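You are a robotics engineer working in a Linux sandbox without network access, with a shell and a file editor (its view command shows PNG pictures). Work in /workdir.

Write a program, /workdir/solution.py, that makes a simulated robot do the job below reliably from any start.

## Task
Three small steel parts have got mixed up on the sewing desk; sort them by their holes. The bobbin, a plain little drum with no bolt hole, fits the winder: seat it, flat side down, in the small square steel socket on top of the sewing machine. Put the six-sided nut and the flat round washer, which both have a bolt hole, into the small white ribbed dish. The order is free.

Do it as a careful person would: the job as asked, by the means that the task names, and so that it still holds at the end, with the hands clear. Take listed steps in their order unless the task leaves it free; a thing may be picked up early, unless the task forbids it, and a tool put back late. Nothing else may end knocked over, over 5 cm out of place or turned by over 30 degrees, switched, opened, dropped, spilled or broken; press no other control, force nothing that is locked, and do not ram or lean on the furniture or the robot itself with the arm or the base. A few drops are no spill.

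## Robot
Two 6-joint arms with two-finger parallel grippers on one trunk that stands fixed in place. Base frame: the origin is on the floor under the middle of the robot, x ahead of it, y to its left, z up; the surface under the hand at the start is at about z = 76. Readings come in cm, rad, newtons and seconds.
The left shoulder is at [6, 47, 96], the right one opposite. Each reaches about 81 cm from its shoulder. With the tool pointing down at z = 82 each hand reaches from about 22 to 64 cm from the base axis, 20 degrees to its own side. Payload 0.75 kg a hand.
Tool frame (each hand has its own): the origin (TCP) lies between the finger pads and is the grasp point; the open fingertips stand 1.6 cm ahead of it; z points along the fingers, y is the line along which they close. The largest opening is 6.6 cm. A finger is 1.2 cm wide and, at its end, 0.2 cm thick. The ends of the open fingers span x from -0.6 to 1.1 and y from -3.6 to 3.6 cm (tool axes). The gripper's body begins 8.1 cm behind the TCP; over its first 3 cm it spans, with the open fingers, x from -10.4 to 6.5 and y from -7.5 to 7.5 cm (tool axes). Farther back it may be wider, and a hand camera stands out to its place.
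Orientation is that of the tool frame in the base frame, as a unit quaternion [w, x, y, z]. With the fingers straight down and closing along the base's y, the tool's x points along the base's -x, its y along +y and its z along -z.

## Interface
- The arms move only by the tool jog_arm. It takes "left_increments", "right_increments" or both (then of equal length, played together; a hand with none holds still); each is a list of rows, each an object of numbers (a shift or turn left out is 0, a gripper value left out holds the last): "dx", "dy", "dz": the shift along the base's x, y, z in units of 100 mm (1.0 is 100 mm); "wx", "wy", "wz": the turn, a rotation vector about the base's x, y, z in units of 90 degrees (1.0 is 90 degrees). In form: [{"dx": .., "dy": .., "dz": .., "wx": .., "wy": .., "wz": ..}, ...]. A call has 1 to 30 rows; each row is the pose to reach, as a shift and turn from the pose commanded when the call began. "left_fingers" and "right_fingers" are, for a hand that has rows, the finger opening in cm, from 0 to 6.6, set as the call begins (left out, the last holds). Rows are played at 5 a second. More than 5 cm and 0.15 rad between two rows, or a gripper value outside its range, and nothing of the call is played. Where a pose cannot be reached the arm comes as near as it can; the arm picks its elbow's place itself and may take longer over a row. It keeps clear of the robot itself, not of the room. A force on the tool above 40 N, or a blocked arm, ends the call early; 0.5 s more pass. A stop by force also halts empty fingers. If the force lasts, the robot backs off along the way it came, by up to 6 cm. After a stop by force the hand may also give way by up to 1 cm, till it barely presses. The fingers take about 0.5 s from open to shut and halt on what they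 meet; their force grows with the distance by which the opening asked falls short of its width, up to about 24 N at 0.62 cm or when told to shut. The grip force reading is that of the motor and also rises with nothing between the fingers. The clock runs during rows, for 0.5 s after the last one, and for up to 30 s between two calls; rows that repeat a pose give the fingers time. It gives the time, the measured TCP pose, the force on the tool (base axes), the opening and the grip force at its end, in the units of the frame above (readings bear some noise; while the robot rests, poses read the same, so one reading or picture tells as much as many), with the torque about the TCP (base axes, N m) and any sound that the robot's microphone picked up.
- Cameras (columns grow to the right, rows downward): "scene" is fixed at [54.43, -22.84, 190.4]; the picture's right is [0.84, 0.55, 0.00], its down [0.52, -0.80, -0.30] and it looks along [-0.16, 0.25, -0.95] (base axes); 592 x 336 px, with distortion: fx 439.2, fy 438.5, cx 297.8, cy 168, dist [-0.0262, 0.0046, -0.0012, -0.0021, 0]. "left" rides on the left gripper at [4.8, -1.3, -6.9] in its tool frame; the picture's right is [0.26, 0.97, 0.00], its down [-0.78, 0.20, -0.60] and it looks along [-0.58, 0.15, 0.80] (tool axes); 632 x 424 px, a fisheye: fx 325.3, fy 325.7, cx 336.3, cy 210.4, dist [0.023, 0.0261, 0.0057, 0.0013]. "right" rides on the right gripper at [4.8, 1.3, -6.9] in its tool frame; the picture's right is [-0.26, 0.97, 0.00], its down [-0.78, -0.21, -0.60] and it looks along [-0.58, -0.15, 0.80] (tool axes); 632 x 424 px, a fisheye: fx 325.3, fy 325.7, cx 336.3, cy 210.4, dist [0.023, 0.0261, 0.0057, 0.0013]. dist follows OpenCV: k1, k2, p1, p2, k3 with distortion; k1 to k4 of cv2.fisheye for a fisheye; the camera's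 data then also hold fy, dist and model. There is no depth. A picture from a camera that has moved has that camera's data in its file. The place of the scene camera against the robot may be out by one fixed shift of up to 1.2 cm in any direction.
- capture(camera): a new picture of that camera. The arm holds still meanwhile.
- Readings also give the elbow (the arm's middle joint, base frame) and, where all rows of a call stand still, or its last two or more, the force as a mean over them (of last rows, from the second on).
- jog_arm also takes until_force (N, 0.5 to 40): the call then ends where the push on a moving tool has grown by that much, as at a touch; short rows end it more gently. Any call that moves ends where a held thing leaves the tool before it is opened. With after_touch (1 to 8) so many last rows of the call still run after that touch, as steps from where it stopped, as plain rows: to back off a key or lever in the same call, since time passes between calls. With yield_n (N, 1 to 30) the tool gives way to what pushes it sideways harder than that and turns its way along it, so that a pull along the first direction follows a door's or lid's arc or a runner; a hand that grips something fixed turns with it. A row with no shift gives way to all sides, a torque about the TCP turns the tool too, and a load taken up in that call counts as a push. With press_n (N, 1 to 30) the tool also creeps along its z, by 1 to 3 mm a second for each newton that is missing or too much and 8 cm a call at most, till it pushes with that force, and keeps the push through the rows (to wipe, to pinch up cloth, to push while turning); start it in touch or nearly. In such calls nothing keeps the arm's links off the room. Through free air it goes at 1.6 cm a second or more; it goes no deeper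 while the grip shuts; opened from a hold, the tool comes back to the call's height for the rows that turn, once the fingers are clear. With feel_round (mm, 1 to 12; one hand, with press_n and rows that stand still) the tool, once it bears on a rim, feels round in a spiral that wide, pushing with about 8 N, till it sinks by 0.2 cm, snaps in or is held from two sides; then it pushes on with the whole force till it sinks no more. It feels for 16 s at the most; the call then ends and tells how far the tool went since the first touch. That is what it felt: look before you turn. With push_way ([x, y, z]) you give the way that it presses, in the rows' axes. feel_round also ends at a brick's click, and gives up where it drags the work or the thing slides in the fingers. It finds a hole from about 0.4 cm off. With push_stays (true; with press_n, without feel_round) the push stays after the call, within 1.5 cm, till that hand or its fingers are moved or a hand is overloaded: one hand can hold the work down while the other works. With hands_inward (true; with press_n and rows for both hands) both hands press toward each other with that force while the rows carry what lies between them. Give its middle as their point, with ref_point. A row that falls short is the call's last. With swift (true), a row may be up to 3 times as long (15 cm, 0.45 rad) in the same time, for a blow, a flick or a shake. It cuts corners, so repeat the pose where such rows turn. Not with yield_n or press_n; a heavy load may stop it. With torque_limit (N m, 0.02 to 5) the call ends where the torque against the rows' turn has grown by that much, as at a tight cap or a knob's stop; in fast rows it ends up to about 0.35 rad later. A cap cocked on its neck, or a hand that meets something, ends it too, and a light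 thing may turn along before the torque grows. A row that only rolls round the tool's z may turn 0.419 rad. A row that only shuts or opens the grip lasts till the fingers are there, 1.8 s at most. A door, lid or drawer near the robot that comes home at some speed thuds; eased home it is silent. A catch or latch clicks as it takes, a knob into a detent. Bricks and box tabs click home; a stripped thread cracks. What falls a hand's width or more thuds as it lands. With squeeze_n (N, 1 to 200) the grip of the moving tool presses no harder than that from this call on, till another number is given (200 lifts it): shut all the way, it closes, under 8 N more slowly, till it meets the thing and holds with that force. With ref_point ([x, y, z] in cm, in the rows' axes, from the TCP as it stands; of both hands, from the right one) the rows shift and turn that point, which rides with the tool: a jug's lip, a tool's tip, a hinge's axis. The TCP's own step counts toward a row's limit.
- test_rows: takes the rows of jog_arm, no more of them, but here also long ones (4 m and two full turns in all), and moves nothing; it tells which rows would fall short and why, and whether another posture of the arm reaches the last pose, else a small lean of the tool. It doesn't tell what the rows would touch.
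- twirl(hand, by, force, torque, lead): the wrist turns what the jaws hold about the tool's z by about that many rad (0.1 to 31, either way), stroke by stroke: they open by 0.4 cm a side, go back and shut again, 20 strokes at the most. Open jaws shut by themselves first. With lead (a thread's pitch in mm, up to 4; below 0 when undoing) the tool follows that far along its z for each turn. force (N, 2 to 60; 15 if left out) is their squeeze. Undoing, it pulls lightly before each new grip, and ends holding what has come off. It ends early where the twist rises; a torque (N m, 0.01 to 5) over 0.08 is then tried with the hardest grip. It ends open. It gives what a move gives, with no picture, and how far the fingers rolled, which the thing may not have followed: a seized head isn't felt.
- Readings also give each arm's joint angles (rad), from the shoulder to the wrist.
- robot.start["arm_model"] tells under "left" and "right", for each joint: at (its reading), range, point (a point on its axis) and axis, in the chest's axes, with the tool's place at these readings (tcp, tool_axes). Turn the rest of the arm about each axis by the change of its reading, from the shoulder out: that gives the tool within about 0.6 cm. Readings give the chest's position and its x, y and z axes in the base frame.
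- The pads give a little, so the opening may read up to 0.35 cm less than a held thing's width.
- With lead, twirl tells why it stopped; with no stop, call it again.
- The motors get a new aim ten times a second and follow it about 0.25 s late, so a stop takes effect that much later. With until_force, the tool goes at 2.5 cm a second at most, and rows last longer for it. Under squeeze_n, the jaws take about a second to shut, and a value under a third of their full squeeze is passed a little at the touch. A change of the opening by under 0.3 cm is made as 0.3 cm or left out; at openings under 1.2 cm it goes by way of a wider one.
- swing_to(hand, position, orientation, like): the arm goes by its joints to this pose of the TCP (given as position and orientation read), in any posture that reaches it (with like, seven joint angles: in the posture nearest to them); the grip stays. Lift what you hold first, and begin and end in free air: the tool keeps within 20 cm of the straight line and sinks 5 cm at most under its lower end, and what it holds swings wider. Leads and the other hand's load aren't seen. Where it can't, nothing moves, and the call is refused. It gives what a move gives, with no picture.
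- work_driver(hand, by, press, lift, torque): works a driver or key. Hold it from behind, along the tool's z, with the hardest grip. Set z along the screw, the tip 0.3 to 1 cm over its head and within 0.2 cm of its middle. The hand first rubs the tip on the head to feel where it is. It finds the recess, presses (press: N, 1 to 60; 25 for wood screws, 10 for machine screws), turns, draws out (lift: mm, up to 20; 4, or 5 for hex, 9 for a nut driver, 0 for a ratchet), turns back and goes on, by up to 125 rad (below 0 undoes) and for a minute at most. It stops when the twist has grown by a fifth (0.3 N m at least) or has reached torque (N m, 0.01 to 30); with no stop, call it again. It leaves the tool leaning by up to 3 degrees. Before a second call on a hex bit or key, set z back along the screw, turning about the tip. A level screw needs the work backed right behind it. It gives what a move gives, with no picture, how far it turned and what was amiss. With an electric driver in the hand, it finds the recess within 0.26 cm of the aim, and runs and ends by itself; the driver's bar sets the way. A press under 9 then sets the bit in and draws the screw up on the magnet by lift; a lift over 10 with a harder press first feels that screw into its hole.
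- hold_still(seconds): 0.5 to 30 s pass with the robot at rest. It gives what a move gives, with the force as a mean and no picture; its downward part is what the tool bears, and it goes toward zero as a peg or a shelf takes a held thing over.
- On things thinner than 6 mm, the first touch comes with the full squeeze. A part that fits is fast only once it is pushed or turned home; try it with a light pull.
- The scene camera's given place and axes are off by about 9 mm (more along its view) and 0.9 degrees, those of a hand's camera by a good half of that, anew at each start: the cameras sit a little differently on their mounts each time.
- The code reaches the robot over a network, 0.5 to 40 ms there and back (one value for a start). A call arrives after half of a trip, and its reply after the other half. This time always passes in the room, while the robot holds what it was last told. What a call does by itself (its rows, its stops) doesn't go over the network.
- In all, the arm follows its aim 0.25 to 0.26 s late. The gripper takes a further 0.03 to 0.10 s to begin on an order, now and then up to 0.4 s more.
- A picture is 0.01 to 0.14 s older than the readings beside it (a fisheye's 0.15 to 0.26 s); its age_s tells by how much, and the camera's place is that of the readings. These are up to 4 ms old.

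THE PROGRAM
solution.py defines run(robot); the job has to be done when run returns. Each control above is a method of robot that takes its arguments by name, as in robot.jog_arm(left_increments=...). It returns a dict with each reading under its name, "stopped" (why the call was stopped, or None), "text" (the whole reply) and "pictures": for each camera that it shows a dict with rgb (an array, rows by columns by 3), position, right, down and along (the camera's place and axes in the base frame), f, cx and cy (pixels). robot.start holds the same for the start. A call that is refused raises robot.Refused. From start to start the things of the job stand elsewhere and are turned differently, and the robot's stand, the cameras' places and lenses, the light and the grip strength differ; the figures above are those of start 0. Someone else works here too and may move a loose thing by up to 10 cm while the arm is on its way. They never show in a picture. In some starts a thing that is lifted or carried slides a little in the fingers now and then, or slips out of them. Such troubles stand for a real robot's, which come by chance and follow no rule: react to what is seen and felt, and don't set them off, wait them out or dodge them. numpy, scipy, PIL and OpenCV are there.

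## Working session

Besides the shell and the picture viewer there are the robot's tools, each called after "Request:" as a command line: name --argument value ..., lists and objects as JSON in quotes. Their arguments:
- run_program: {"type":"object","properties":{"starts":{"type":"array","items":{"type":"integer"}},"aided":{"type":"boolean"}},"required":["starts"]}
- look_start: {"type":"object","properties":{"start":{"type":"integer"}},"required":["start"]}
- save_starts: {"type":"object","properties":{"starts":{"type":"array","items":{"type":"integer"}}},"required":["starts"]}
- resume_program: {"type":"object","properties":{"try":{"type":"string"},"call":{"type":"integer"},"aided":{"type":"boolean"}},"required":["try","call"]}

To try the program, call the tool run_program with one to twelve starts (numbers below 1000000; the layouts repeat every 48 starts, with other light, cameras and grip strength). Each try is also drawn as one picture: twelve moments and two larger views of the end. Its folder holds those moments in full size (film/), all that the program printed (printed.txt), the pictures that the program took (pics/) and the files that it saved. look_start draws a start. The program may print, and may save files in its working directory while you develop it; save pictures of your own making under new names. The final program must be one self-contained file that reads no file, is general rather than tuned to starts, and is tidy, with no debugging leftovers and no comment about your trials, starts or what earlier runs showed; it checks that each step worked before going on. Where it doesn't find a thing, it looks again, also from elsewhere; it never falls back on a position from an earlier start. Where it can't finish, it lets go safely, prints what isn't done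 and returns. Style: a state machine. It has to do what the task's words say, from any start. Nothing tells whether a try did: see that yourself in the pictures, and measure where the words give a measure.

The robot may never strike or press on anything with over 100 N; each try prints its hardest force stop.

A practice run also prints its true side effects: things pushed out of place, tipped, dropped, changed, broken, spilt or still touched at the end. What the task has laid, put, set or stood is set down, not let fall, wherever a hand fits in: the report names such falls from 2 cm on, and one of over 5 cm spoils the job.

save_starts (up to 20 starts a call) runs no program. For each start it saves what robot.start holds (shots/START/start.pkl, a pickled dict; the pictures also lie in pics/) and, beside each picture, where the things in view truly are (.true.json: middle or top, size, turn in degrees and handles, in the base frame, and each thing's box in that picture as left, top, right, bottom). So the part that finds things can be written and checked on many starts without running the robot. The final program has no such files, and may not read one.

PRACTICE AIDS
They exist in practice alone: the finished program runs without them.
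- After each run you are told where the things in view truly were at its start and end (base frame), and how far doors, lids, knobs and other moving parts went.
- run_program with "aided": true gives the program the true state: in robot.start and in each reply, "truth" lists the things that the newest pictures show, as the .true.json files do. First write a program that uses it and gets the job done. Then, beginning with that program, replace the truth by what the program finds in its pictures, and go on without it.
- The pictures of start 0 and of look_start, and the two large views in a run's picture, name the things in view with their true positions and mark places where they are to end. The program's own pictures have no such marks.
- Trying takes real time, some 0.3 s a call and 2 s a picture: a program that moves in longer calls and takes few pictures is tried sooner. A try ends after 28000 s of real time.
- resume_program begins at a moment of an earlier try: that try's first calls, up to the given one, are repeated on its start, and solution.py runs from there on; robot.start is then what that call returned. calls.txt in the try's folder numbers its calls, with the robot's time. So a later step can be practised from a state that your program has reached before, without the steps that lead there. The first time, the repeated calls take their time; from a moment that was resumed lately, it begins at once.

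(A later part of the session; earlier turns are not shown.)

```bash
cd /workdir && cat src/c_see.py
```

```text
# ---------------------------------------------------------------- the things of the job (cm)

class Shape:
    """An upright body on its foot: an outline with its outward normals, and a height."""

    def __init__(self, radius, height, corners=0, foot=None, band=0.35):
        self.radius, self.height, self.corners, self.band = radius, height, corners, band
        self.taper = 1.0 if foot is None else foot / radius
        self.normals = self.outline = ring(1.0)
        if corners:
            faces = ring(1.0, count=corners)
            along = np.linspace(-0.75, 0.75, 48 // corners)[:, None, None] * np.tan(np.pi / corners)
            self.outline = (faces + along * np.cross(UP, faces)).reshape(-1, 3)
            self.normals = np.tile(faces, (len(along), 1))
        self.outline = self.outline * radius

    def top(self, eye):
        return self.outline + self.height * UP, self.normals

    def silhouette(self, eye):
        top, foot = self.outline + self.height * UP, self.outline * self.taper
        slope = self.radius * (1 - self.taper) / self.height
        facing = ((eye - top) * (self.normals - slope * UP)).sum(1) > 0
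        return np.where(facing[:, None], foot, top), self.normals


SHAPES = {"bobbin": Shape(1.05, 1.2), "nut": Shape(0.865, 0.8, corners=6, band=0.3), "washer": Shape(1.5, 0.2),
          "dish": Shape(4.5, 4.6, foot=4.1, band=0.8)}
PARTS = ("bobbin", "nut", "washer")
DISH_FLOOR, DISH_WALL = 0.8, 4.0
SOCKET_INNER, SOCKET_OUTER, SOCKET_WALL = 1.25, 1.55, 0.6

# The sewing machine in a frame at its socket's floor: x from front to back, y toward the needle.
MACHINE_HEIGHT = 26.0
MACHINE_MARKS = (("teal", (1.8, -7.2, -6.0)), ("teal", (-5.2, -0.5, -10.0)), ("teal", (3.7, -3.5, 0.7)),
                 ("red", (3.1, 16.0, 2.5)), ("red", (-7.0, -2.0, -22.8)), ("green", (-3.4, 25.0, -9.0)))
MACHINE_BOXES = (((-6.2, -6.0, -26.0), (9.8, 30.0, -20.0)), ((-4.2, -5.5, -20.0), (7.8, 5.2, 0.0)),
                 ((-2.9, 5.0, -8.0), (6.5, 29.3, 0.0)), ((-3.9, 21.0, -20.0), (7.0, 29.3, 0.0)),
                 ((-1.9, -8.8, -9.7), (5.5, -5.5, -2.3)), ((-6.4, -2.2, -11.7), (-4.0, 1.2, -8.3)),
                 ((-7.8, -3.5, -24.0), (-6.0, -0.5, -21.6)), ((2.7, -4.7, 0.0), (4.7, -2.3, 1.5)),
                 ((1.4, 14.2, 0.0), (4.8, 17.8, 5.2)), ((-0.25, 1.1, 1.45), (-0.15, 28.0, 1.55)))
# A taut thread ends just over the socket's edge.
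THREAD = np.linspace((-0.2, 1.1, 1.5), (-0.2, 6.1, 1.5), 26)


# ---------------------------------------------------------------- finding things in pictures

def warmth(rgb):
    """High on the wooden desk, low on steel and china."""
    rgb = rgb.astype(np.float32)
    return (rgb[..., 0] - rgb[..., 2]) / (rgb[..., 0] + rgb[..., 2] + 16)


def brightness(rgb):
    return np.log(rgb.astype(np.float32).mean(-1) + 10)


def paint(rgb, colour):
    red, green, blue = np.moveaxis(rgb.astype(np.float32) + 6, -1, 0)
    return np.float32({"teal": (np.minimum(green, blue) > 1.2 * red) & (blue > 0.8 * green) & (green > 0.8 * blue),
                       "red": (red > 1.6 * green) & (blue > 0.8 * green),
                       "green": (green > 1.15 * red) & (green > 1.25 * blue)}[colour])


def plane(centre, half, cell):
    """A level grid of points; rows go along y and columns along x."""
    ticks = np.arange(-round(half / cell), round(half / cell) + 1) * cell
    return centre + np.stack(np.meshgrid(ticks, ticks, [0.0]), -1)[:, :, 0]


def fit_edges(views, signal, edges, pose, spread, reaches, band):
    """Shifts and turns a body (pose: x, y, z, yaw) till its edges lie where the signal rises outward.

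    Returns the pose, how well the signal across the edges follows a clean step (up to 1) and that step's size.
    """
    first, pose, spread = np.array(pose, float), np.array(pose, float), np.array(spread, float)
    images = [getattr(view, signal) for view in views]
    ticks = np.linspace(-1, 1, 31)

    def traces():
        rot = turn(2, pose[3])
        for view, image in zip(views, images):
            arms, normals = (a @ rot.T for a in edges((view.position - pose[:3]) @ rot))
            sight = pose[:3] + arms - view.position
            pixel = np.linalg.norm(sight, axis=1) / view.focal[0] / np.linalg.norm(
                np.cross(unit(sight), normals), axis=1)
            yield view, image, arms, normals, sight, pixel

    def across(view, image, arms, normals, offsets):
        return view.sample(image, (pose[:3] + arms)[:, None] + offsets[..., None] * normals[:, None])

    for reach in reaches:
        rows, found, weights = [], [], []
        for view, image, arms, normals, sight, pixel in traces():
            span, half = np.maximum(reach, 3 * pixel)[:, None], np.maximum(0.03, 1.3 * pixel)[:, None]
            rise = (across(view, image, arms, normals, ticks * span + half)
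                    - across(view, image, arms, normals, ticks * span - half))
            rise = np.maximum(rise, 0) * across(view, view.free, arms, normals, ticks * span).min(1, keepdims=True)
            peak = ticks[(rise * (1 - 0.6 * ticks ** 2)).argmax(1)][:, None]
            near = rise ** 2 * (np.abs(ticks - peak) * span <= half + span / 15)
            offset = (near * ticks * span).sum(1) / (near.sum(1) + 1e-9)
            strength = np.minimum(rise.max(1) / (np.percentile(rise.max(1), 60) + 1e-6), 1)
            row = np.c_[normals[:, :2], -(normals * sight).sum(1) / sight[:, 2], np.cross(arms, normals)[:, 2]]
            rows.append(row / pixel[:, None])
            found.append(offset / pixel)
            weights.append(strength ** 2 / 4)
        rows, found, weights = np.vstack(rows) * spread, np.concatenate(found), np.concatenate(weights)
        step = np.zeros(4)
        for width in (8, 4, 2, 1.2, 1.2):
            trust = weights / (1 + ((found - rows @ step) / width) ** 2)
            step = np.linalg.solve(rows.T @ (rows * trust[:, None]) + np.eye(4),
                                   rows.T @ (trust * found) + (first - pose) / spread)
        pose += step * spread

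    likeness, size = [], []
    for view, image, arms, normals, _, pixel in traces():
        offsets = np.tile(ticks * band, (len(arms), 1))
        seen = across(view, view.free, arms, normals, offsets).min(1) > 0.5
        if seen.mean() > 0.7:
            values = across(view, image, arms, normals, offsets)[seen].ravel()
            ideal = np.tanh(offsets / (1.3 * pixel[:, None]))[seen].ravel()
            shared = np.mean((values - values.mean()) * ideal)
            likeness.append(shared / (values.std() * ideal.std() + 1e-6))
            size.append(2 * shared / ideal.var())
    return pose, max(likeness, default=0.0), max(size, default=0.0)


def pale_spots(view, height, inner, outer, cell):
    """Places at that height where a pale patch about as big as `inner` lies amid wood."""
    points = plane(np.r_[view.position[:2], height], 1.2 * (view.position[2] - height) + outer, cell)
    warm, free = view.sample(view.warmth, points), view.sample(view.free, points)
    size = round(outer / cell)
    radius = np.hypot(*np.mgrid[-size:size + 1, -size:size + 1]) * cell

    def mean(where):
        kernel = np.float32(where) / where.sum()
        seen = cv2.filter2D(free, -1, kernel)
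        return cv2.filter2D(warm * free, -1, kernel) / (seen + 1e-3), seen

    (inside, seen), (around, _) = mean(radius <= inner), mean((radius > 0.8 * outer) & (radius <= outer))
    drop = (around - inside) * (seen > 0.6)
    peaks = (drop == cv2.dilate(drop, np.ones((size, size)))) & (around > 0.1) & (drop > 0.25 * around)
    return points[peaks]


def has_dark_hole(view, pose, height):
    centre, rim = (view.sample(view.brightness, pose[:3] + ring(r, height)).mean() for r in (0.18, 0.68))
    return rim - centre > 0.22


def fit_on_desk(view, name, place, reach=0.6):
    """Fits one thing near a place on the desk. Returns its pose and a score, which is 0 if it is something else."""
    shape = SHAPES[name]
    edges = shape.top if name == "nut" else shape.silhouette
    reaches = (reach, 0.3, 0.15) if name in PARTS else (2.0, 1.0, 0.4)
    fits = [fit_edges([view], "warmth", edges, np.r_[place, yaw], (2, 2, 1e-3, 1), reaches, shape.band)
            for yaw in (np.radians([0, 20, 40]) if shape.corners else [0])]
    pose, score, size = max(fits, key=lambda fit: fit[1])
    if name in ("nut", "bobbin") and has_dark_hole(view, pose, shape.height) != (name == "nut"):
        return pose, 0.0
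    if name == "washer":
        hole, face = (view.sample(view.warmth, pose[:3] + ring(r, shape.height)).mean() for r in (0.2, 1.0))
        score *= hole - face > 0.3 * size
    return pose, score * (size > 0.08)


def sightings(view, desk):
    """All that looks like a part or the dish in a view, as (name, pose, score)."""
    found = []
    for spot in pale_spots(view, desk + 0.7, 1.1, 2.4, 0.15):
        fits = [(name, *fit_on_desk(view, name, np.r_[spot[:2], desk])) for name in PARTS]
        found.append(max(fits, key=lambda fit: fit[2]))
    for spot in pale_spots(view, desk + 2.3, 4.0, 6.5, 0.4):
        found.append(("dish", *fit_on_desk(view, "dish", np.r_[spot[:2], desk])))
    return [fit for fit in found if fit[2] > 0.6]


def find_machine(views, height, cell=0.5):
    """The socket's pose by a vote of the machine's coloured knobs, and how many of them agree."""
    points = plane(np.zeros(3), 100, cell)
    votes = []
    for colour, mark in MACHINE_MARKS:
        level = points + (height + mark[2]) * UP
        hits = sum(view.sample(cv2.dilate(paint(view.rgb, colour) * view.free, np.ones((3, 3))), level) for view in views)
        seen = sum(view.sample(view.free, level) for view in views)
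        votes.append(cv2.GaussianBlur(np.minimum(hits / (0.5 * seen + 1), 1), None, 0.7 / cell))
    best = np.zeros(4), 0.0
    for yaw in np.radians(np.arange(-180, 180, 1.5)):
        total = sum(cv2.warpAffine(vote, np.c_[np.eye(2), -(turn(2, yaw) @ mark)[:2] / cell], vote.shape)
                    for vote, (_, mark) in zip(votes, MACHINE_MARKS))
        if total.max() > best[1]:
            best = np.r_[points.reshape(-1, 3)[total.argmax(), :2], height, yaw], total.max()
    return best


def fit_socket(views, pose, reach, depth, cell=0.02):
    """Lays the inner and outer lines of the socket's rim on the pictures' edges. Returns the pose and their strength."""
    rot, shifts = turn(2, pose[3]), np.arange(-reach, reach + cell / 2, cell)
    ticks, length = np.arange(-reach - 2, reach + 2, cell), np.linspace(-1, 1, 25) * max(1.2 - reach, 0.6)
    lines = np.array([-SOCKET_OUTER, -SOCKET_INNER, SOCKET_INNER, SOCKET_OUTER])
    best = pose, 0.0
    for lift in np.arange(-depth, depth + 0.01, 0.04):
        centre, totals = pose[:3] + (SOCKET_WALL + lift) * UP, []
        for across, along in (rot.T[:2], rot.T[1::-1]):
            points = centre + ticks[:, None, None] * across + length[:, None] * along
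            total = 0
            for view in views:
                profile = view.sample(view.brightness, points).mean(1)
                seen = ndimage.minimum_filter1d(view.sample(view.free, points).min(1), 9)
                edge = np.abs(ndimage.gaussian_filter1d(profile, 0.02 / cell, order=1)) / cell * seen
                edge = np.sqrt(ndimage.gaussian_filter1d(edge, 0.05 / cell))
                total = total + np.interp(shifts[:, None] + lines, ticks, edge).mean(1) / len(views)
            totals.append(total)
        strength = np.mean(np.max(totals, 1))
        if strength > best[1]:
            best = pose + np.r_[rot @ np.r_[shifts[np.argmax(totals, 1)], lift], 0], strength
    return best
```

```bash
cd /workdir && cat src/d_arm.py src/e_plan.py
```

```text
# ---------------------------------------------------------------- moving an arm

class Setback(Exception):
    """A step did not work; the state machine looks again and takes it up anew."""


class Stop(Setback):
    """The robot ended a move early."""


class Arm:
    """Moves one arm along joint paths. Each joint trails its order by a dead band, which is learnt and added."""

    def __init__(self, robot, side, calibration):
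        self.robot, self.side, self.calibration, self.shoulder = robot, side, calibration, SHOULDER[side]
        self.band = np.radians([[-0.2, -1.9, -0.9, -0.2, -0.3, -0.2], [0.2, 0.0, 0.1, 0.2, 0.4, 0.2]])
        self.note(robot.start)
        self.order = None

    def note(self, reply):
        self.reply = reply
        self.q = read_joints(reply, self.side)
        self.gap = reply[self.side + "_finger_gap"]

    @property
    def pose(self):
        return self.calibration.tool(self.side, self.q)

    def joints(self, tcp, axes):
        return self.calibration.joints(self.side, tcp, axes)

    def anchor(self):
        """Rows count from the last order, which is unknown at the start and after a stop: this sets it anew."""
        self.order = self.q + self.band.mean(0)
        tcp, axes = forward(self.shoulder, self.order)
        try:
            self.note(self.robot.swing_to(hand=self.side, position=tcp.tolist(),
                                          orientation=np.roll(Rotation.from_matrix(axes).as_quat(), 1).tolist(),
                                          like=list(self.reply[self.side + "_joint angles"])))
        except self.robot.Refused:
            self.order = self.q.copy()

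    def rows(self, orders):
        (here, facing), (there, turned) = forward(self.shoulder, self.order), forward(self.shoulder, orders)
        steps = np.c_[(there - here) / 10, Rotation.from_matrix(turned @ facing.T).as_rotvec() / (np.pi / 2)]
        return [dict(zip(("dx", "dy", "dz", "wx", "wy", "wz"), map(float, step))) for step in steps]

    def lengths(self, path):
        """The steps of a joint path, in units of the longest row that is played."""
        tcp, axes = forward(self.shoulder, path)
        angles = Rotation.from_matrix(axes[1:] @ np.swapaxes(axes[:-1], 1, 2)).magnitude()
        return np.max([np.linalg.norm(np.diff(tcp, axis=0), axis=1) / 4.2, angles / 0.13,
                       np.abs(np.diff(path, axis=0)).max(1) / 0.12], 0)

    def play(self, orders, **options):
        path = np.vstack([self.order, orders])
        pieces = np.ceil(self.lengths(path) + 1e-6).astype(int)
        orders = np.vstack([np.linspace(a, b, n + 1)[1:] for a, b, n in zip(path, path[1:], pieces)])
        for part in np.array_split(orders, -(-len(orders) // 30)):
            self.note(self.robot.jog_arm(**{self.side + "_increments": self.rows(part)}, **options))
            self.order = part[-1]
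            if self.reply["stopped"] or "out of reach" in self.reply["text"]:
                reason = self.reply["stopped"] or "out of reach"
                self.anchor()
                raise Stop(f"the {self.side} arm was stopped ({reason})")

    def follow(self, waypoints, pace=0.8, learn=0.6):
        """Eases through the joint waypoints; `pace` is the top speed as a share of the longest row."""
        start, path = self.q, np.vstack([self.q, waypoints])
        if not np.isfinite(path).all():
            raise Setback(f"a pose is out of the {self.side} arm's reach")
        path = np.vstack([np.linspace(a, b, 6, endpoint=False) for a, b in zip(path, path[1:])] + [path[-1]])
        travelled = np.r_[0, np.cumsum(self.lengths(path) + 1e-9)]
        count = int(travelled[-1] / pace) + 5
        speeds = np.minimum(np.minimum(np.arange(1, count + 1), np.arange(count, 0, -1) ** 1.5 / 2), 4)
        marks = np.cumsum(speeds) / speeds.sum() * travelled[-1]
        goals = np.stack([np.interp(marks, travelled, joint) for joint in path.T], 1)
        lead, way, turning, orders = self.order - start, np.zeros(6), start, []
        still = np.abs(path - start).max(0) < np.radians(0.06)
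        for goal in np.where(still, start, goals):
            way = np.where(np.abs(goal - turning) > np.radians(0.05), np.sign(goal - turning), way)
            turning = np.where((goal - turning) * way > 0, goal, turning)
            lead = np.where(way > 0, self.band[1], np.where(way < 0, self.band[0], lead))
            orders.append(goal + lead)
        self.play(orders + orders[-1:] * 2)
        change = np.clip(np.where(way == 0, 0, self.order - self.q - lead), -0.02, 0.02)
        far = np.abs(path - start).max(0) > np.radians(2)
        self.band += learn * change * np.maximum([way < 0, way > 0], far)

    def slide(self, tcp, axes, pace=0.3, learn=0.6):
        """Goes straight to a pose nearby."""
        here, facing = self.pose
        shares = np.linspace(0, 1, 6)[1:, None]
        turns = Rotation.from_rotvec(shares * Rotation.from_matrix(axes @ facing.T).as_rotvec()).as_matrix()
        self.follow(self.joints(here + shares * (tcp - here), turns @ facing), pace, learn)

    def shift(self, step, **options):
        """Adds a small step to the order, as it is needed to press on something."""
        tcp, axes = forward(self.shoulder, self.order)
        orders = inverse(self.shoulder, tcp + np.atleast_2d(step), axes)
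        if not np.isfinite(orders).all():
            raise Setback(f"a pose is out of the {self.side} arm's reach")
        try:
            self.play(np.vstack([orders, orders[-1], orders[-1]]), **options)
        except Stop as stop:
            note(f"shift {stop}")

    def centre(self, tcp, axes, within, point=np.zeros(3)):
        """Brings a point of the tool to rest over where it would be with the tool in that pose."""
        goal = tcp + axes @ point
        for _ in range(12):
            here, facing = self.pose
            miss = (goal - here - facing @ point) * [1, 1, 0]
            if np.linalg.norm(miss) < within:
                break
            self.shift(miss * 0.8)

    def fingers(self, opening, **options):
        """Sets the opening and waits till the fingers rest."""
        for _ in range(4):
            before = self.gap
            self.play([self.order] * 3, **{self.side + "_fingers": float(opening)}, **options)
            if abs(self.gap - opening) < 0.15 or abs(self.gap - before) < 0.05 and _:
                break

    def look(self):
        picture = self.robot.capture(camera=self.side)["pictures"][self.side]
        return self.calibration.view(self.side, picture, self.gap)


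# ---------------------------------------------------------------- planning

def withdrawn(tcp, axes, distance):
    """Where the tool is on its way in or out: first a little straight up, then back along the fingers."""
    return tcp + min(distance, 1.2) * UP - max(distance - 1.2, 0) * axes[..., 2]


def grasp_position(place, axes, tip_height, overlap):
    """The TCP at which the pads' lowest `overlap` cm lie beside a part, their lowest corner `tip_height` over its foot."""
    pad = apply(axes[..., None, :, :], PAD)
    lowest = pad[..., 2].min(-1, keepdims=True)
    low = (pad[..., 2] <= lowest + overlap)[..., None]
    return place - (pad * low).sum(-2) / low.sum(-2) * [1, 1, 0] + (tip_height - lowest) * UP


class Room:
    """What is known of the things around, and how well an arm's posture keeps clear of them."""

    def __init__(self, calibration):
        self.calibration = calibration
        self.machine, self.things = None, {}
        self.random = np.random.default_rng(0)

    def distance(self, points, ignore=None):
        found = [box_distance(points, *box) for box in ROBOT_BOXES]
        if self.machine is not None:
            local = (points - self.machine[:3]) @ turn(2, self.machine[3])
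            found += [box_distance(local, *box) for box in MACHINE_BOXES]
        for name, pose in self.things.items():
            if name != ignore:
                shape, offset = SHAPES[name], points - pose[:3]
                section = np.stack([np.hypot(offset[..., 0], offset[..., 1]), offset[..., 2]], -1)
                inner = DISH_WALL if name == "dish" else -shape.radius
                found.append(box_distance(section, (inner, -5), (shape.radius, shape.height)))
        return np.min(found, 0)

    def clearance(self, side, q, gap, ignore=None):
        """For each posture: the room about the arm and about the fingers, and the height of both over the desk."""
        q = q + self.calibration.offsets(side)[:6]
        (tcp, axes), (elbow, wrist, _) = forward(SHOULDER[side], q), arm_frames(SHOULDER[side], q)
        body, fingers = (tcp[:, None] + points @ np.swapaxes(axes, 1, 2) for points in
                         (HAND_BODY, np.vstack([finger_points(gap, -1), finger_points(gap, 1)])))
        forearm = elbow[:, None] + np.linspace(0.2, 1, 6)[:, None] * (wrist - elbow)[:, None]
        return np.array([np.minimum(self.distance(body).min(1), self.distance(forearm).min(1) - LINK_RADIUS),
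                         self.distance(fingers, ignore).min(1),
                         body[..., 2].min(1) - self.calibration.desk, fingers[..., 2].min(1) - self.calibration.desk])

    def strain(self, side, q, gap, ignore=None):
        """The cost of each posture: it grows near things and near the joints' ends, and is infinite at them."""
        with np.errstate(invalid="ignore"):
            slack = np.minimum(q - JOINT_LOW, JOINT_HIGH - q).min(1)
            able = slack > 0
        cost = np.full(len(q), np.inf)
        if able.any():
            body, fingers, height, _ = self.clearance(side, q[able], gap, ignore)
            cost[able] = np.where((body > 1.0) & (fingers > 0.05) & (height > 1.8), 0, np.inf) + sum(
                weight * np.maximum(1 - value / wanted, 0) ** 2 for value, wanted, weight in
                ((body, 4.0, 6), (fingers, 1.5, 6), (height, 8.0, 3), (slack[able], 0.2, 2),
                 (q[able, 2] - JOINT_LOW[2], 0.65, 10)))
        return cost

    def stance(self, side, tcp, axes, gap, ignore=None):
        """The cost of each tool pose, with the way in to it."""
        cost = np.zeros(len(tcp))
        for distance in (0, 4, HOVER):
            able = np.isfinite(cost)
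            q = self.calibration.joints(side, withdrawn(tcp[able], axes[able], distance), axes[able])
            cost[able] = np.maximum(cost[able], self.strain(side, q, gap, ignore))
        return cost

    def route(self, side, start, goal, gap):
        """Joint waypoints from start to goal that keep clear of things: the shortest way over random postures."""
        ends = self.clearance(side, np.array([start, goal]), gap)
        wanted = np.array([3.5, 3.5, 9.0, 6.0])[:, None]

        def clear(q):
            near = [np.abs((q - end) * JOINT_WEIGHT).max(1) for end in (start, goal)]
            needed = np.minimum(wanted, np.minimum(*(ends[:, [k]] - 0.4 + 5 * near[k] for k in (0, 1))))
            return (self.clearance(side, q, gap) >= needed).all(0)

        for spread in (0.2, 0.35, 0.5):
            vias = start + self.random.uniform(-0.1, 1.1, (120, 1)) * (goal - start)
            vias = np.clip(vias + self.random.normal(0, spread, vias.shape) * [0.7, 1, 1, 0.5, 1, 0.5],
                           JOINT_LOW + 0.1, JOINT_HIGH - 0.1)
            nodes = np.vstack([start, goal, vias[clear(vias)]])
            lengths = np.linalg.norm((nodes[:, None] - nodes) * JOINT_WEIGHT, axis=2) + 0.05
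            passed = set()
            for _ in range(150):
                total, before = dijkstra(lengths, indices=0, return_predecessors=True)
                if not np.isfinite(total[1]):
                    break
                way = [1]
                while way[0]:
                    way.insert(0, before[way[0]])
                for a, b in set(zip(way, way[1:])) - passed:
                    if clear(np.linspace(nodes[a], nodes[b], int(lengths[a, b] / 0.03) + 2)).all():
                        passed.add((a, b))
                    else:
                        lengths[a, b] = lengths[b, a] = np.inf
                if passed.issuperset(zip(way, way[1:])):
                    return nodes[way[1:]]
        raise Setback(f"no clear way for the {side} arm")

    def viewpoint(self, side, target, sight, distance, near):
        """The posture from which the camera best sees the target along `sight` from that far, and its cost."""
        asides = (-0.2, -0.35, -0.6) if distance < 18 else (-0.25, -0.4)
        heading, lean, aside, depth = (a.ravel() for a in np.meshgrid(
            np.radians(np.arange(0, 360, 15)), np.radians(np.arange(-60, 50, 10)), asides, (0.8, 1, 1.4, 2)))
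        eye, _ = self.calibration.mount(side)
        axes, ray = tool_axes(heading, lean), unit(np.c_[aside, np.full(len(aside), -eye[1] / 9), np.ones(len(aside))])
        tcp = target - apply(axes, eye + ray * (depth * distance)[:, None])
        q = self.calibration.joints(side, tcp, axes)
        cost = (6 * np.arccos(np.clip(apply(axes, ray) @ unit(np.asarray(sight, float)), -1, 1))
                + 3 * np.abs(np.log(depth)) + 0.3 * np.linalg.norm((q - near) * JOINT_WEIGHT, axis=1))
        best = np.argsort(cost)[:600]
        cost = cost[best] + self.strain(side, q[best], WIDE_OPEN)
        cost[np.isnan(cost)] = np.inf
        return q[best[cost.argmin()]], cost.min()
```

```bash
cd /workdir && cat src/f_job.py
```

```text
# ---------------------------------------------------------------- the job

DESK_HEIGHT = 76.0
HOVER = 9.0
MOST_TRIES = 8
# Views over the desk for the right arm: bearing, distance from the shoulder, height, lean, way of the lean, roll.
SURVEY = ((0, 24, 116, 0, 0, 0), (28, 22, 114, -8, 0, 0), (66, 30, 114, -8, 0, 0), (58, 36, 115, 15, -70, -20),
          (50, 38, 114, 0, 0, 60), (52, 54, 114, 35, 0, 155), (24, 48, 114, 25, 0, 155), (35, 34, 115, 18, 75, 40))
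# Per part: width in the grip, opening to come down with, height of the fingertips, overlap of the pads, cost of a lean.
GRIP = {"bobbin": (2.1, 4.0, 0.5, 0.7, 2.0), "nut": (1.9, 3.6, 0.15, 0.5, 4.0), "washer": (3.0, 4.6, 0.0, 0.12, 14.0)}
HEADINGS = np.radians(np.arange(0, 360, 10))
LEANS = np.radians(np.arange(-30, 46, 5))


def survey_posture(side, bearing, distance, height, lean, way, roll):
    mirror = 1 if side == "right" else -1
    bearing, way, roll = np.radians([bearing, way, roll]) * mirror
    axes = turn(2, bearing + way) @ turn(1, -np.radians(lean)) @ turn(2, -way) @ tool_axes(0, 0) @ turn(2, roll)
    tcp = SHOULDER[side] * [1, 1, 0] + turn(2, bearing) @ [distance, 0, height]
    return inverse(SHOULDER[side], tcp, axes)


class Job:
    """The state machine: each state does one step, checks it and returns the next state."""

    def __init__(self, robot):
        self.calibration = Calibration(robot.start, SHOULDER, DESK_HEIGHT)
        self.room = Room(self.calibration)
        self.arms = {side: Arm(robot, side, self.calibration) for side in SIDES}
        self.todo = ["washer", "nut", "bobbin"]
        self.tries = dict.fromkeys(self.todo, 0)
        self.arm, self.part, self.goal = self.arms["right"], None, None
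        self.axes = self.held = self.lean = self.socket_side = None
        self.in_dish, self.last_seen = {}, {}

    # ------------------------------------------------------------ helpers

    def go(self, arm, q, pace=0.8):
        if not np.isfinite(q).all():
            raise Setback(f"a pose is out of the {arm.side} arm's reach")
        arm.follow(self.room.route(arm.side, arm.q, q, arm.gap), pace)

    def park(self, arm):
        home = survey_posture(arm.side, *SURVEY[0])
        if np.abs(arm.q - home).max() > 0.1:
            self.go(arm, home)

    def take_turn(self, side):
        """Makes this the working arm, with the other one out of its way."""
        self.arm = self.arms[side]
        self.park(self.arms[SIDES[1 - SIDES.index(side)]])

    def look_at(self, target, sight, distance):
        q, cost = self.room.viewpoint(self.arm.side, target, sight, distance, self.arm.q)
        if not np.isfinite(cost):
            raise Setback("no place to look from")
        self.go(self.arm, q)
        return self.arm.look()

    def locate(self, views):
        """Notes where the views show the loose parts and the dish; returns the names of those found."""
        wanted = {"dish", *self.todo} - {self.part if self.held is not None else None}
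        seen = [(name, np.r_[pose, score]) for view in views
                for name, pose, score in sightings(view, self.calibration.desk) if score > 0.8 and name in wanted]
        found = {name for name, _ in seen}
        for name in found:
            own = np.array([fit for kind, fit in seen if kind == name])
            together = np.linalg.norm(own[:, None, :2] - own[:, :2], axis=2) < 1.0
            group = own[together[(together @ own[:, 4]).argmax()]]
            self.room.things[name] = group[group[:, 4].argmax(), :4]
        return found

    def refit(self, name, view):
        """Measures a thing anew in a close view; returns how far it lies from where it was thought to be."""
        before = self.room.things[name]
        pose, score = fit_on_desk(view, name, before[:3])
        note(f"refit {name} {pose - before} {score:.2f}")
        if score > 0.72:
            self.room.things[name] = pose
        elif name not in self.locate([view]):
            self.lose(name, before[:3])
            raise Setback(f"the {name} is not where it was")
        return np.linalg.norm(self.room.things[name][:2] - before[:2])

    def lose(self, name, place):
        self.room.things.pop(name, None)
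        self.last_seen[name] = np.r_[place[:2], self.calibration.desk]

    def gripping(self):
        return -0.6 < self.arm.gap - GRIP[self.part][0] < 0.35

    def check_grip(self):
        if not self.gripping():
            self.held = None
            self.lose(self.part, self.arm.pose[0])
            raise Setback(f"the {self.part} is not in the grip")

    def withdraw(self, distance=HOVER):
        tcp, axes = self.arm.pose
        self.arm.slide(withdrawn(tcp, axes, 1.2), axes, learn=0)
        self.arm.slide(withdrawn(tcp, axes, distance), axes, 0.5)

    def release(self):
        self.check_grip()
        self.arm.fingers(GRIP[self.part][0] + 0.7)
        self.held = None
        self.arm.look()  # dev
        self.withdraw()
        self.arm.fingers(WIDE_OPEN)

    # ------------------------------------------------------------ choosing poses

    def detour(self, side, tcp, axes):
        steps = (self.calibration.joints(side, tcp, axes) - self.arms[side].q) * JOINT_WEIGHT
        return np.nan_to_num(np.linalg.norm(steps, axis=1))

    def grasps(self, side):
        """Poses to take the part with: TCP, axes, lean and cost."""
        _, opening, tip_height, overlap, lean_cost = GRIP[self.part]
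        place, headings = self.room.things[self.part], HEADINGS
        if self.part == "nut":
            headings = place[3] + np.radians(np.add.outer(np.arange(30, 390, 60), (0, -10, 10)).ravel())
        heading, lean = (a.ravel() for a in np.meshgrid(headings, LEANS))
        axes = tool_axes(heading, lean)
        tcp = grasp_position(place[:3], axes, tip_height, overlap)
        cost = self.room.stance(side, tcp, axes, opening, self.part) + lean_cost * lean ** 2
        if self.part == "nut":
            cost += 1 + np.cos(6 * (heading - place[3]))
        return tcp, axes, lean, cost + self.detour(side, tcp, axes)

    def seats(self, side, leans, held=None):
        """Poses that put the bobbin on the socket's floor, with the fingers on either side of the thread."""
        socket = self.room.machine
        heading, lean = (a.ravel() for a in np.meshgrid(socket[3] + np.radians(np.arange(0, 360, 5)), leans))
        axes = tool_axes(heading, lean)
        tcp = grasp_position(socket[:3], axes, *GRIP["bobbin"][2:4]) if held is None else socket[:3] - apply(axes, held)
        room = finger_distance((socket[:3] + THREAD @ turn(2, socket[3]).T - tcp[:, None]) @ axes, 2.1).min(1)
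        cost = np.where(room > 0.25, 5 * np.maximum(1 - room, 0) ** 2, np.inf)
        able = np.isfinite(cost)
        cost[able] += self.room.stance(side, tcp[able] + 1.3 * UP, axes[able], 2.8)
        return tcp, axes, lean, cost + 0.3 * self.detour(side, tcp, axes)

    def dish_spots(self, side):
        """Poses that put the part on the dish's floor, beside what is there already."""
        dish, (width, _, tip_height, overlap, _) = self.room.things["dish"], GRIP[self.part]
        heading, lean, ahead = (a.ravel() for a in np.meshgrid(HEADINGS[::2], LEANS[::2], np.arange(-1.8, 1.9, 0.9)))
        axes = tool_axes(heading, lean)
        offset = ahead[:, None] * np.c_[np.cos(heading), np.sin(heading), 0 * heading]
        tcp = grasp_position(dish[:3] + offset + DISH_FLOOR * UP, axes, tip_height + 0.7, overlap)
        cost = self.room.stance(side, tcp, axes, width + 0.7, self.part) + 3 * lean ** 2
        for other in self.in_dish.values():
            cost += 2 * np.maximum(2.6 - np.linalg.norm(offset - other, axis=1), 0)
        if not self.in_dish:
            cost += 2 * np.maximum(0.9 - np.abs(ahead), 0)
        return tcp, axes, offset, cost + 0.5 * self.detour(side, tcp, axes)

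    def best_grasp(self, side, goal):
        """The best grasp from which this arm can also bring the part to that goal: cost, TCP and axes."""
        tcp, axes, lean, cost = self.grasps(side)
        if goal == "socket":
            onward = self.seats(side, LEANS)[3].reshape(len(LEANS), -1).min(1)
            cost = cost + onward[np.searchsorted(LEANS, lean)]
        elif goal == "dish":
            cost = cost + self.dish_spots(side)[3].min()
        best = cost.argmin()
        return cost[best], tcp[best], axes[best]

    # ------------------------------------------------------------ states

    def survey(self):
        for arm in self.arms.values():
            arm.anchor()
        for side, arm in self.arms.items():
            for station in SURVEY:
                arm.follow([survey_posture(side, *station)])
                self.calibration.add(arm.look())
            arm.follow([survey_posture(side, *SURVEY[0])])
        agreed = self.calibration.solve(np.r_[np.geomspace(30, 0.7, 16), [0.7] * 3])
        self.room.machine, votes = find_machine(self.calibration.views, self.calibration.desk + MACHINE_HEIGHT)
        found = self.locate(self.calibration.views)
        note(f"agreed {agreed} votes {votes:.1f} machine {self.room.machine} {found}")
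        note(None, x=self.calibration.x, machine=self.room.machine, things=dict(self.room.things))
        return self.choose

    def choose(self):
        left = [part for part in self.todo if self.tries[part] < MOST_TRIES]
        if not left:
            return self.finish
        self.part = left[0]
        self.tries[self.part] += 1
        self.goal = "socket" if self.part == "bobbin" else "dish"
        if self.missing():
            return self.search
        costs = {side: self.best_grasp(side, self.goal)[0] for side in SIDES}
        note(f"{self.part} {np.array(list(costs.values()))}")
        side = min(costs, key=costs.get)
        if not np.isfinite(costs[side]):
            raise Setback(f"no arm reaches the {self.part}")
        self.take_turn(side)
        return self.inspect if self.goal == "socket" and self.socket_side != side else self.approach

    def missing(self):
        return ({self.part, self.goal} & set(SHAPES)) - set(self.room.things)

    def search(self):
        name = min(self.missing())
        if name in self.last_seen:
            for distance, sight in ((28, -UP), (40, -UP)):
                if name in self.locate([self.look_at(self.last_seen[name], sight, distance)]):
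                    return self.carry if self.held is not None else self.choose
        for side in SIDES:
            self.take_turn(side)
            for station in SURVEY:
                self.go(self.arm, survey_posture(side, *station))
                if name in self.locate([self.arm.look()]):
                    return self.choose
        self.tries[self.part] = MOST_TRIES
        return self.choose

    def inspect(self):
        socket = self.room.machine
        way = unit((socket[:3] - self.arm.shoulder) * [1, 1, 0])
        views = [self.look_at(socket[:3], sight, 14) for sight in
                 (turn(2, 0.8) @ way - 1.2 * UP, turn(2, -0.8) @ way - 1.2 * UP, -UP)]
        pose, _ = fit_socket(views, socket, 1.0, 0.1)
        pose, strength = fit_socket(views, pose, 0.3, 0.1)
        note(f"socket {pose - socket} {strength:.2f}", socket=pose)
        self.room.machine, self.socket_side = pose, self.arm.side
        return self.approach

    def approach(self):
        arm, views = self.arm, []
        if self.goal == "socket":
            views.append(self.look_at(self.room.things[self.part][:3], -UP, 17))
            if self.refit(self.part, views[-1]) > 3:
                return self.choose
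        arm.fingers(GRIP[self.part][1])
        for distance in (HOVER, 4.0):
            cost, tcp, self.axes = self.best_grasp(arm.side, self.goal)
            if not np.isfinite(cost):
                return self.choose
            self.go(arm, arm.joints(withdrawn(tcp, self.axes, distance), self.axes), 0.8 if distance == HOVER else 0.4)
            views.append(arm.look())
            if self.refit(self.part, views[-1]) > 1.0:
                return self.choose
        if self.goal == "socket":
            shape, before = SHAPES[self.part], self.room.things[self.part]
            self.room.things[self.part] = fit_edges(views, "warmth", shape.silhouette, before, (1, 1, 0.1, 1e-3),
                                                    (0.4, 0.2, 0.15), shape.band)[0]
            note(f"joint fit {self.room.things[self.part] - before}", place=self.room.things[self.part])
        return self.grasp

    def grasp(self):
        arm, axes, place = self.arm, self.axes, self.room.things[self.part]
        _, _, tip_height, overlap, _ = GRIP[self.part]
        tcp = grasp_position(place[:3], axes, tip_height, overlap)
        arm.slide(tcp + 1.2 * UP, axes)
        self.lower(tcp, self.part == "washer")
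        note(f"down {arm.pose[0] - tcp} lean {np.degrees(np.arcsin(-axes[2, 0])):.0f}")
        arm.fingers(0)
        note(f"gap {arm.gap} {arm.pose[0] - tcp}")
        arm.look()  # dev
        self.check_grip()
        here, facing = arm.pose
        self.held = (place[:3] - here) @ facing * [1, 0, 1]
        self.lean = np.arcsin(-facing[2, 0])
        note(None, held=self.held)
        del self.room.things[self.part]
        self.withdraw()
        return self.carry

    def lower(self, tcp, touch):
        """Brings the TCP down to a place in short steps; with `touch` on till it rests on what is there."""
        arm, unanswered = self.arm, 0.0
        for _ in range(20):
            miss = tcp - arm.pose[0]
            aside = np.linalg.norm(miss[:2])
            if aside < 0.2 and (unanswered > 0.45 or miss[2] > -0.12 and not touch):
                return
            step = np.clip(-miss[2] - (0.6 if aside > 0.15 else 0), 0.3 * (touch and aside < 0.15), 0.5)
            step *= unanswered < 0.6
            arm.shift(np.r_[0.8 * miss[:2], -step])
            unanswered = max(unanswered + step - (tcp - arm.pose[0] - miss)[2], 0) * (miss[2] > -0.5)
            note(f"  lower {step:.2f} {arm.pose[0] - tcp} {unanswered:.2f}")

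    def carry(self):
        self.arm.look()  # dev
        self.check_grip()
        return {"socket": self.seat, "dish": self.deliver}[self.goal]

    def deliver(self):
        arm = self.arm
        for distance in (HOVER + 3, 6.0):
            tcp, axes, offset, cost = self.dish_spots(arm.side)
            best = cost.argmin()
            tcp, axes, offset = tcp[best], axes[best], offset[best]
            self.go(arm, arm.joints(withdrawn(tcp, axes, distance), axes), 0.6)
            self.check_grip()
            before = self.room.things["dish"]
            if self.refit("dish", arm.look()) > 1.0:
                return self.deliver
        tcp = tcp + self.room.things["dish"][:3] - before[:3]
        note(f"dish {offset} cost {cost[best]:.1f} lean {np.degrees(np.arcsin(-axes[2, 0])):.0f}")
        arm.slide(withdrawn(tcp, axes, 1.2), axes)
        arm.slide(tcp, axes)
        note(f"at {arm.pose[0] - tcp}")
        self.release()
        self.look_at(self.room.things["dish"][:3] + DISH_FLOOR * UP, -UP, 20)
        self.in_dish[self.part] = offset
        self.todo.remove(self.part)
        return self.choose

    def seat(self):
        arm, socket = self.arm, self.room.machine
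        tcp, axes, _, cost = self.seats(arm.side, [self.lean], self.held)
        tcp, axes = tcp[cost.argmin()], axes[cost.argmin()]
        away = turn(2, socket[3]) @ [0, -1, 0]
        self.go(arm, arm.joints(withdrawn(tcp + 1.3 * UP, axes, HOVER), axes), 0.6)
        arm.look()
        self.check_grip()
        arm.slide(withdrawn(tcp + 1.3 * UP + 0.3 * away, axes, 3), axes)
        arm.look()
        arm.slide(tcp + 2.2 * UP + 0.3 * away, axes)
        note(f"seat q {np.degrees(arm.q)} lean {np.degrees(self.lean):.0f}")
        feelers = np.vstack([np.zeros(3), ring(0.2, count=4), ring(0.35, count=8)])
        unanswered, blocked = 0.0, 0
        for _ in range(50):
            self.check_grip()
            here, facing = arm.pose
            offset = here + facing @ self.held - socket[:3]
            note(f"  insert {offset} {unanswered:.2f} {blocked} F{np.linalg.norm(arm.reply[arm.side + '_force']):.0f}")
            height = offset[2]
            if height < 0.33:
                break
            aim = away * (0.3 if height > 1.35 else 0.07) + turn(2, socket[3]) @ feelers[blocked // 2 % len(feelers)]
            miss = (aim - offset)[:2]
            aside = np.linalg.norm(miss)
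            step = np.clip(height - (0.1 if aside < 0.1 or height < 0.5 else 0.85 if aside < 0.25 else 1.8), 0, 0.4)
            step *= unanswered < 0.6
            arm.shift(np.r_[0.8 * miss, -step])
            unanswered = max(unanswered + step - (here - arm.pose[0])[2], 0) * (height < 1.0 or blocked > 0)
            blocked += unanswered > 0.55 and aside < 0.12
        else:
            arm.look()  # dev
            raise Setback("the bobbin does not go into the socket")
        arm.look()  # dev
        self.release()
        self.look_at(socket[:3], -UP, 14)
        self.todo.remove(self.part)
        return self.choose

    def recover(self):
        arm = self.arm
        _, fingers, _, height = self.room.clearance(arm.side, arm.q[None], arm.gap)[:, 0]
        if self.held is None and arm.gap < 3:
            arm.fingers(3)
        if min(fingers, height) < 3:
            self.withdraw(6)
        if self.held is None:
            arm.fingers(WIDE_OPEN)
            return self.choose
        self.tries[self.part] += 1
        if self.tries[self.part] > MOST_TRIES:
            return None
        return self.search if self.goal == "dish" and "dish" not in self.room.things else self.carry

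    def finish(self):
        for arm in self.arms.values():
            self.park(arm)


def run(robot):
    job = Job(robot)
    state = job.survey
    for _ in range(200):
        note(None, state=state.__name__)
        try:
            state = state()
        except Setback as setback:
            print("setback", str(setback)[:90])
            note(f"SETBACK {setback}")
            state = job.recover
        if not state:
            break
    print("not done", job.todo)
```

```bash
cd /workdir && cat dev/rec.py dev/lib0.py dev/summ.py dev/vw.py dev/crop.py build.sh; ls runs; ls runs/015_start5 | head -30; head -c 3500 runs/015_start5/notes.txt
```

```text
# ---- development only
import pickle as _pk, traceback as _tb, time as _time
np.set_printoptions(precision=2,suppress=True,linewidth=200)
_R=[None];_F=[None]
def note(text,**data):
    if text is not None: _F[0].write('[%d] %s\n'%(len(_R[0].log)-1,text));_F[0].flush()
    elif 'state' in data: _F[0].write('[%d] == %s\n'%(len(_R[0].log)-1,data['state']))
    _R[0].notes.append((len(_R[0].log)-1,text,data))
class _Rec:
    def __init__(s,r): s._r=r; s.start=r.start; s.Refused=r.Refused; s.log=[('start',{},r.start)]; s.notes=[]
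    def __getattr__(s,n):
        f=getattr(s._r,n)
        def g(**k):
            try: rep=f(**k)
            except s.Refused as e:
                s.log.append((n,k,'REFUSED '+str(e))); raise
            s.log.append((n,k,rep)); return rep
        return g
    def save(s):
        out=[]
        for n,k,rep in s.log:
            if isinstance(rep,dict) and rep.get('pictures'):
                rep=dict(rep); rep['pictures']={c:dict(p,rgb=cv2.imencode('.png',p['rgb'])[1]) for c,p in rep['pictures'].items()}
            out.append((n,k,rep))
        _pk.dump(out,open('rec.pkl','wb'));_pk.dump(s.notes,open('notes.pkl','wb'))
_run=run
def run(robot):
    r=_R[0]=_Rec(robot);_F[0]=open('notes.txt','w')
    try: _run(r)
    except Exception: _F[0].write(_tb.format_exc());raise
    finally: r.save();_F[0].close()
from lib import *
def note(*a,**k): pass
NM={'bobbin':'bobbin','nut':'hex nut','washer':'flat washer','dish':'ramekin','socket':'bobbin winder seat'}
def setup(run):
    L=load(run);N=pickle.load(open(f'/workdir/runs/{run}/notes.pkl','rb'));cal=Calibration(L[0][2],SH,76.)
    cal.x=[d['x'] for _,_,d in N if 'x' in d][-1];V=views_of(L,cal)
    for v,k in zip(V,[k for k,(n,kw,r) in enumerate(L) if n=='capture' and kw['camera']!='scene']): v.k=k
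    return L,cal,V,N
def T(v,name):
    for x in v.truth:
        if x['name']==NM[name]: return x
from lib0 import *
import re
def last(L,name):
    for n,k,r in L[::-1]:
        if isinstance(r,dict):
            for x in r.get('truth',[]):
                if x['name']==NM[name]: return x
for d in sorted(glob.glob(f'/workdir/runs/{sys.argv[1]}_start*'),key=lambda s:int(s.split('start')[1])):
    L=pickle.load(open(d+'/rec.pkl','rb'));txt=open(d+'/notes.txt').read();o=d.split('start')[1]+': %d calls'%len(L)
    try:
        b,s,w,n,dd=[last(L,k) for k in('bobbin','socket','washer','nut','dish')]
        o+=' b %s t%s w %s n %s'%(np.array(b['centre'])-s['top'],b['tilt'],np.array(w['centre'])-dd['centre'],np.array(n['centre'])-dd['centre'])
    except Exception as e: pass
    o+=' ins %d lower %d'%(txt.count('  insert'),txt.count('  lower'))
    for m in re.findall(r'(\[\d+\] (?:SETBACK|shift) .{0,45}|\w+Error.*)',txt): o+='\n      '+m
    print(o)
from lib0 import *
from mont import mont
run=sys.argv[1];L,cal,V,N=setup(run);idx=[int(a) for a in sys.argv[3:]]
if len(idx)==2 and idx[1]<0: idx=[v.k for v in V if idx[0]<=v.k<=-idx[1]]
ims=[v.rgb[...,::-1].copy() for v in V if v.k in idx]
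mont(ims,'../pics/m0.png',int(sys.argv[2]),labels=[str(v.k) for v in V if v.k in idx],scale=min(1,3/int(sys.argv[2])*0.8))
print([v.k for v in V])
from lib0 import *
from mont import mont
def crop(v,P,half=70,f=2.7,marks=()):
    c=v.project(P).astype(int)-half;im=cv2.copyMakeBorder(v.rgb[...,::-1],400,400,400,400,cv2.BORDER_CONSTANT);d=np.clip(c+400,0,900)
    tl=cv2.resize(im[d[1]:d[1]+2*half,d[0]:d[0]+2*half],None,fx=f,fy=f,interpolation=cv2.INTER_CUBIC)
    for pts,col in marks:
        for u in v.project(pts): cv2.circle(tl,tuple(np.int32((u-c+.5)*f)),1,col,-1)
    return tl
if __name__=='__main__':
    tiles=[];lab=[]
    for a in sys.argv[1:]:
        run,rest=a.split(':',1);L,cal,V,N=setup(run)
        for b in rest.split(','):
            k,n=b.split('=');v=[v for v in V if v.k==int(k)][0];x=T(v,n) or T([w for w in V if T(w,n) and w.k<v.k][-1],n)
            h=110 if n=='dish' else 70
            tiles.append(crop(v,np.array(x.get('centre') or x.get('top')),h,189/h));lab.append(run[9:]+':'+b)
    mont(tiles,'../pics/m0.png',4,labels=lab)
#!/bin/bash
cd /workdir; cat src/*.py "$@" > solution.py
002_start1
005_start40
006_start0
007_start0
007_start48
008_start0
009_start1
009_start11
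009_start14
009_start19
009_start2
009_start23
009_start29
009_start3
009_start34
009_start45
009_start5
009_start8
010_start11
010_start3
011_start3
012_start1
012_start3
012_start39
013_start1
013_start39
014_start39
015_start0
015_start1
015_start15
015_start23
015_start3
015_start39
015_start5
015_start7
calls.txt
film
film.png
notes.pkl
notes.txt
pics
printed.txt
rec.pkl
solution.py
[0] == survey
[36] agreed 1833 votes 4.4 machine [ 48.     8.   102.08   0.  ] {'bobbin', 'washer', 'dish', 'nut'}
[36] == choose
[36] washer [ inf 7.23]
[36] == approach
[39] refit washer [-0.09  0.06 -0.   -0.  ] 0.99
[41] refit washer [ 0.04 -0.03 -0.    0.  ] 0.99
[41] == grasp
[43]   lower 0.50 [ 0.01 -0.08  0.75] 0.00
[44]   lower 0.50 [-0.01 -0.13  0.15] 0.00
[45]   lower 0.30 [-0.03 -0.16 -0.01] 0.14
[46]   lower 0.00 [ 0.02 -0.09  0.03] 0.18
[47]   lower 0.30 [ 0.   -0.05  0.03] 0.48
[47] down [ 0.   -0.05  0.03] lean -5
[49] gap 2.64 [-0.01  0.07  0.02]
[52] == carry
[53] == deliver
[55] refit dish [-0.15 -0.18  0.    0.  ] 0.82
[57] refit dish [ 0. -0. -0.  0.] 0.00
[57] SETBACK the dish is not where it was
[57] == recover
[57] == search
[63] SETBACK the right arm was stopped (stopped in row 6 (right hand): the held thing left the tool; the commanded pose is now the measured one)
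[63] == recover
[63] == search
[66] == carry
[67] SETBACK the washer is not in the grip
[67] == recover
[68] == choose
[68] == search
[80] == choose
[80] washer [ inf 6.87]
[81] == approach
[84] refit washer [-0.14  0.05 -0.    0.  ] 1.00
[86] refit washer [ 0.01 -0.01 -0.   -0.  ] 0.99
[86] == grasp
[88]   lower 0.50 [0.32 0.26 1.03] 0.00
[89]   lower 0.43 [0.19 0.2  0.71] 0.00
[90]   lower 0.11 [-0.09 -0.12  0.3 ] 0.00
[91]   lower 0.30 [-0.02 -0.08  0.3 ] 0.30
[92]   lower 0.30 [-0.02 -0.08  0.2 ] 0.50
[92] down [-0.02 -0.08  0.2 ] lean -0
[94] gap 2.84 [ 0.08 -0.24  0.2 ]
[97] == carry
[98] == deliver
[100] refit dish [-0.05 -0.12  0.    0.  ] 0.82
[102] refit dish [-0.   -0.02 -0.    0.  ] 0.00
[102] SETBACK the dish is not where it was
[102] == recover
[102] == search
[109] SETBACK the right arm was stopped (stopped in row 6 (right hand): the held thing left the tool; the commanded pose is now the measured one)
[109] == recover
[109] == search
[112] == carry
[113] SETBACK the washer is not in the grip
[113] == recover
[114] == choose
[114] == search
[118] == choose
[118] nut [ inf 4.27]
[120] == approach
[123] refit nut [-0.08 -0.08  0.    0.02] 0.99
[125] refit nut [-0.03  0.01 -0.   -1.05] 0.99
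[125] == grasp
[127]   lower 0.50 [-0.01 -0.08  0.64] 0.00
[128]   lower 0.50 [0.04 0.   0.28] 0.00
[129]   lower 0.28 [-0.03  0.05  0.03] 0.03
[129] down [-0.03  0.05  0.03] lean -5
[131] gap 1.8 [-0.06  0.11  0.04]
[134] == carry
[135] == deliver
[137] refit dish [-0.01 -0.18  0.   -0.  ] 0.00
[137] SETBACK the dish is not where it was
[137] == recover
[137] == search
[141] == carry
[142] == deliver
[144] refit dish [-0.05 -0.01  0.   -0.  ] 0.92
[146] refit dish [-0.02 -0.01 -0.   -0.  ] 0.00
[146] SETBACK the dish is not where it was
[146] == recover
[146] == search
[150] == carry
[151] == deliver
[153] refit dish [-0.05  0.04  0.    0.  ] 0.92
[155] refit dish [ 0.   -0.05 -0.    0.  ] 0.00
[155] SETBACK the dish is not where it was
[155] == recover
[155] == search
[159] == carry
[160] == deliver
[162] refit dish [-0.02 -0.02  0.   -0.  ] 0.94
[164] refit dish [-0.02 -0.03 -0.   -0.  ] 0.00
[164] SETBACK the dish is not where it was
[164] == recover
[164] == search
[168] == carry
[169] == deliver
[171] refit dish [-0.06  0.02  0.   -0.  ] 0.94
[173] refit dish [-0.02 -0.02 -0.    0.  ] 0.00
[173] SETBACK the dish is not where it was
[173] == recover
[173] == search
[177] == carry
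[178] == deliver
[180] refit dish [-0.06  0.    0.   -0.  ] 0.94
[182] refit dish [-0.   -0.01 -0.    0.  ] 0.00
[182] SETBACK the dish is not where it was
[182] == recov
```

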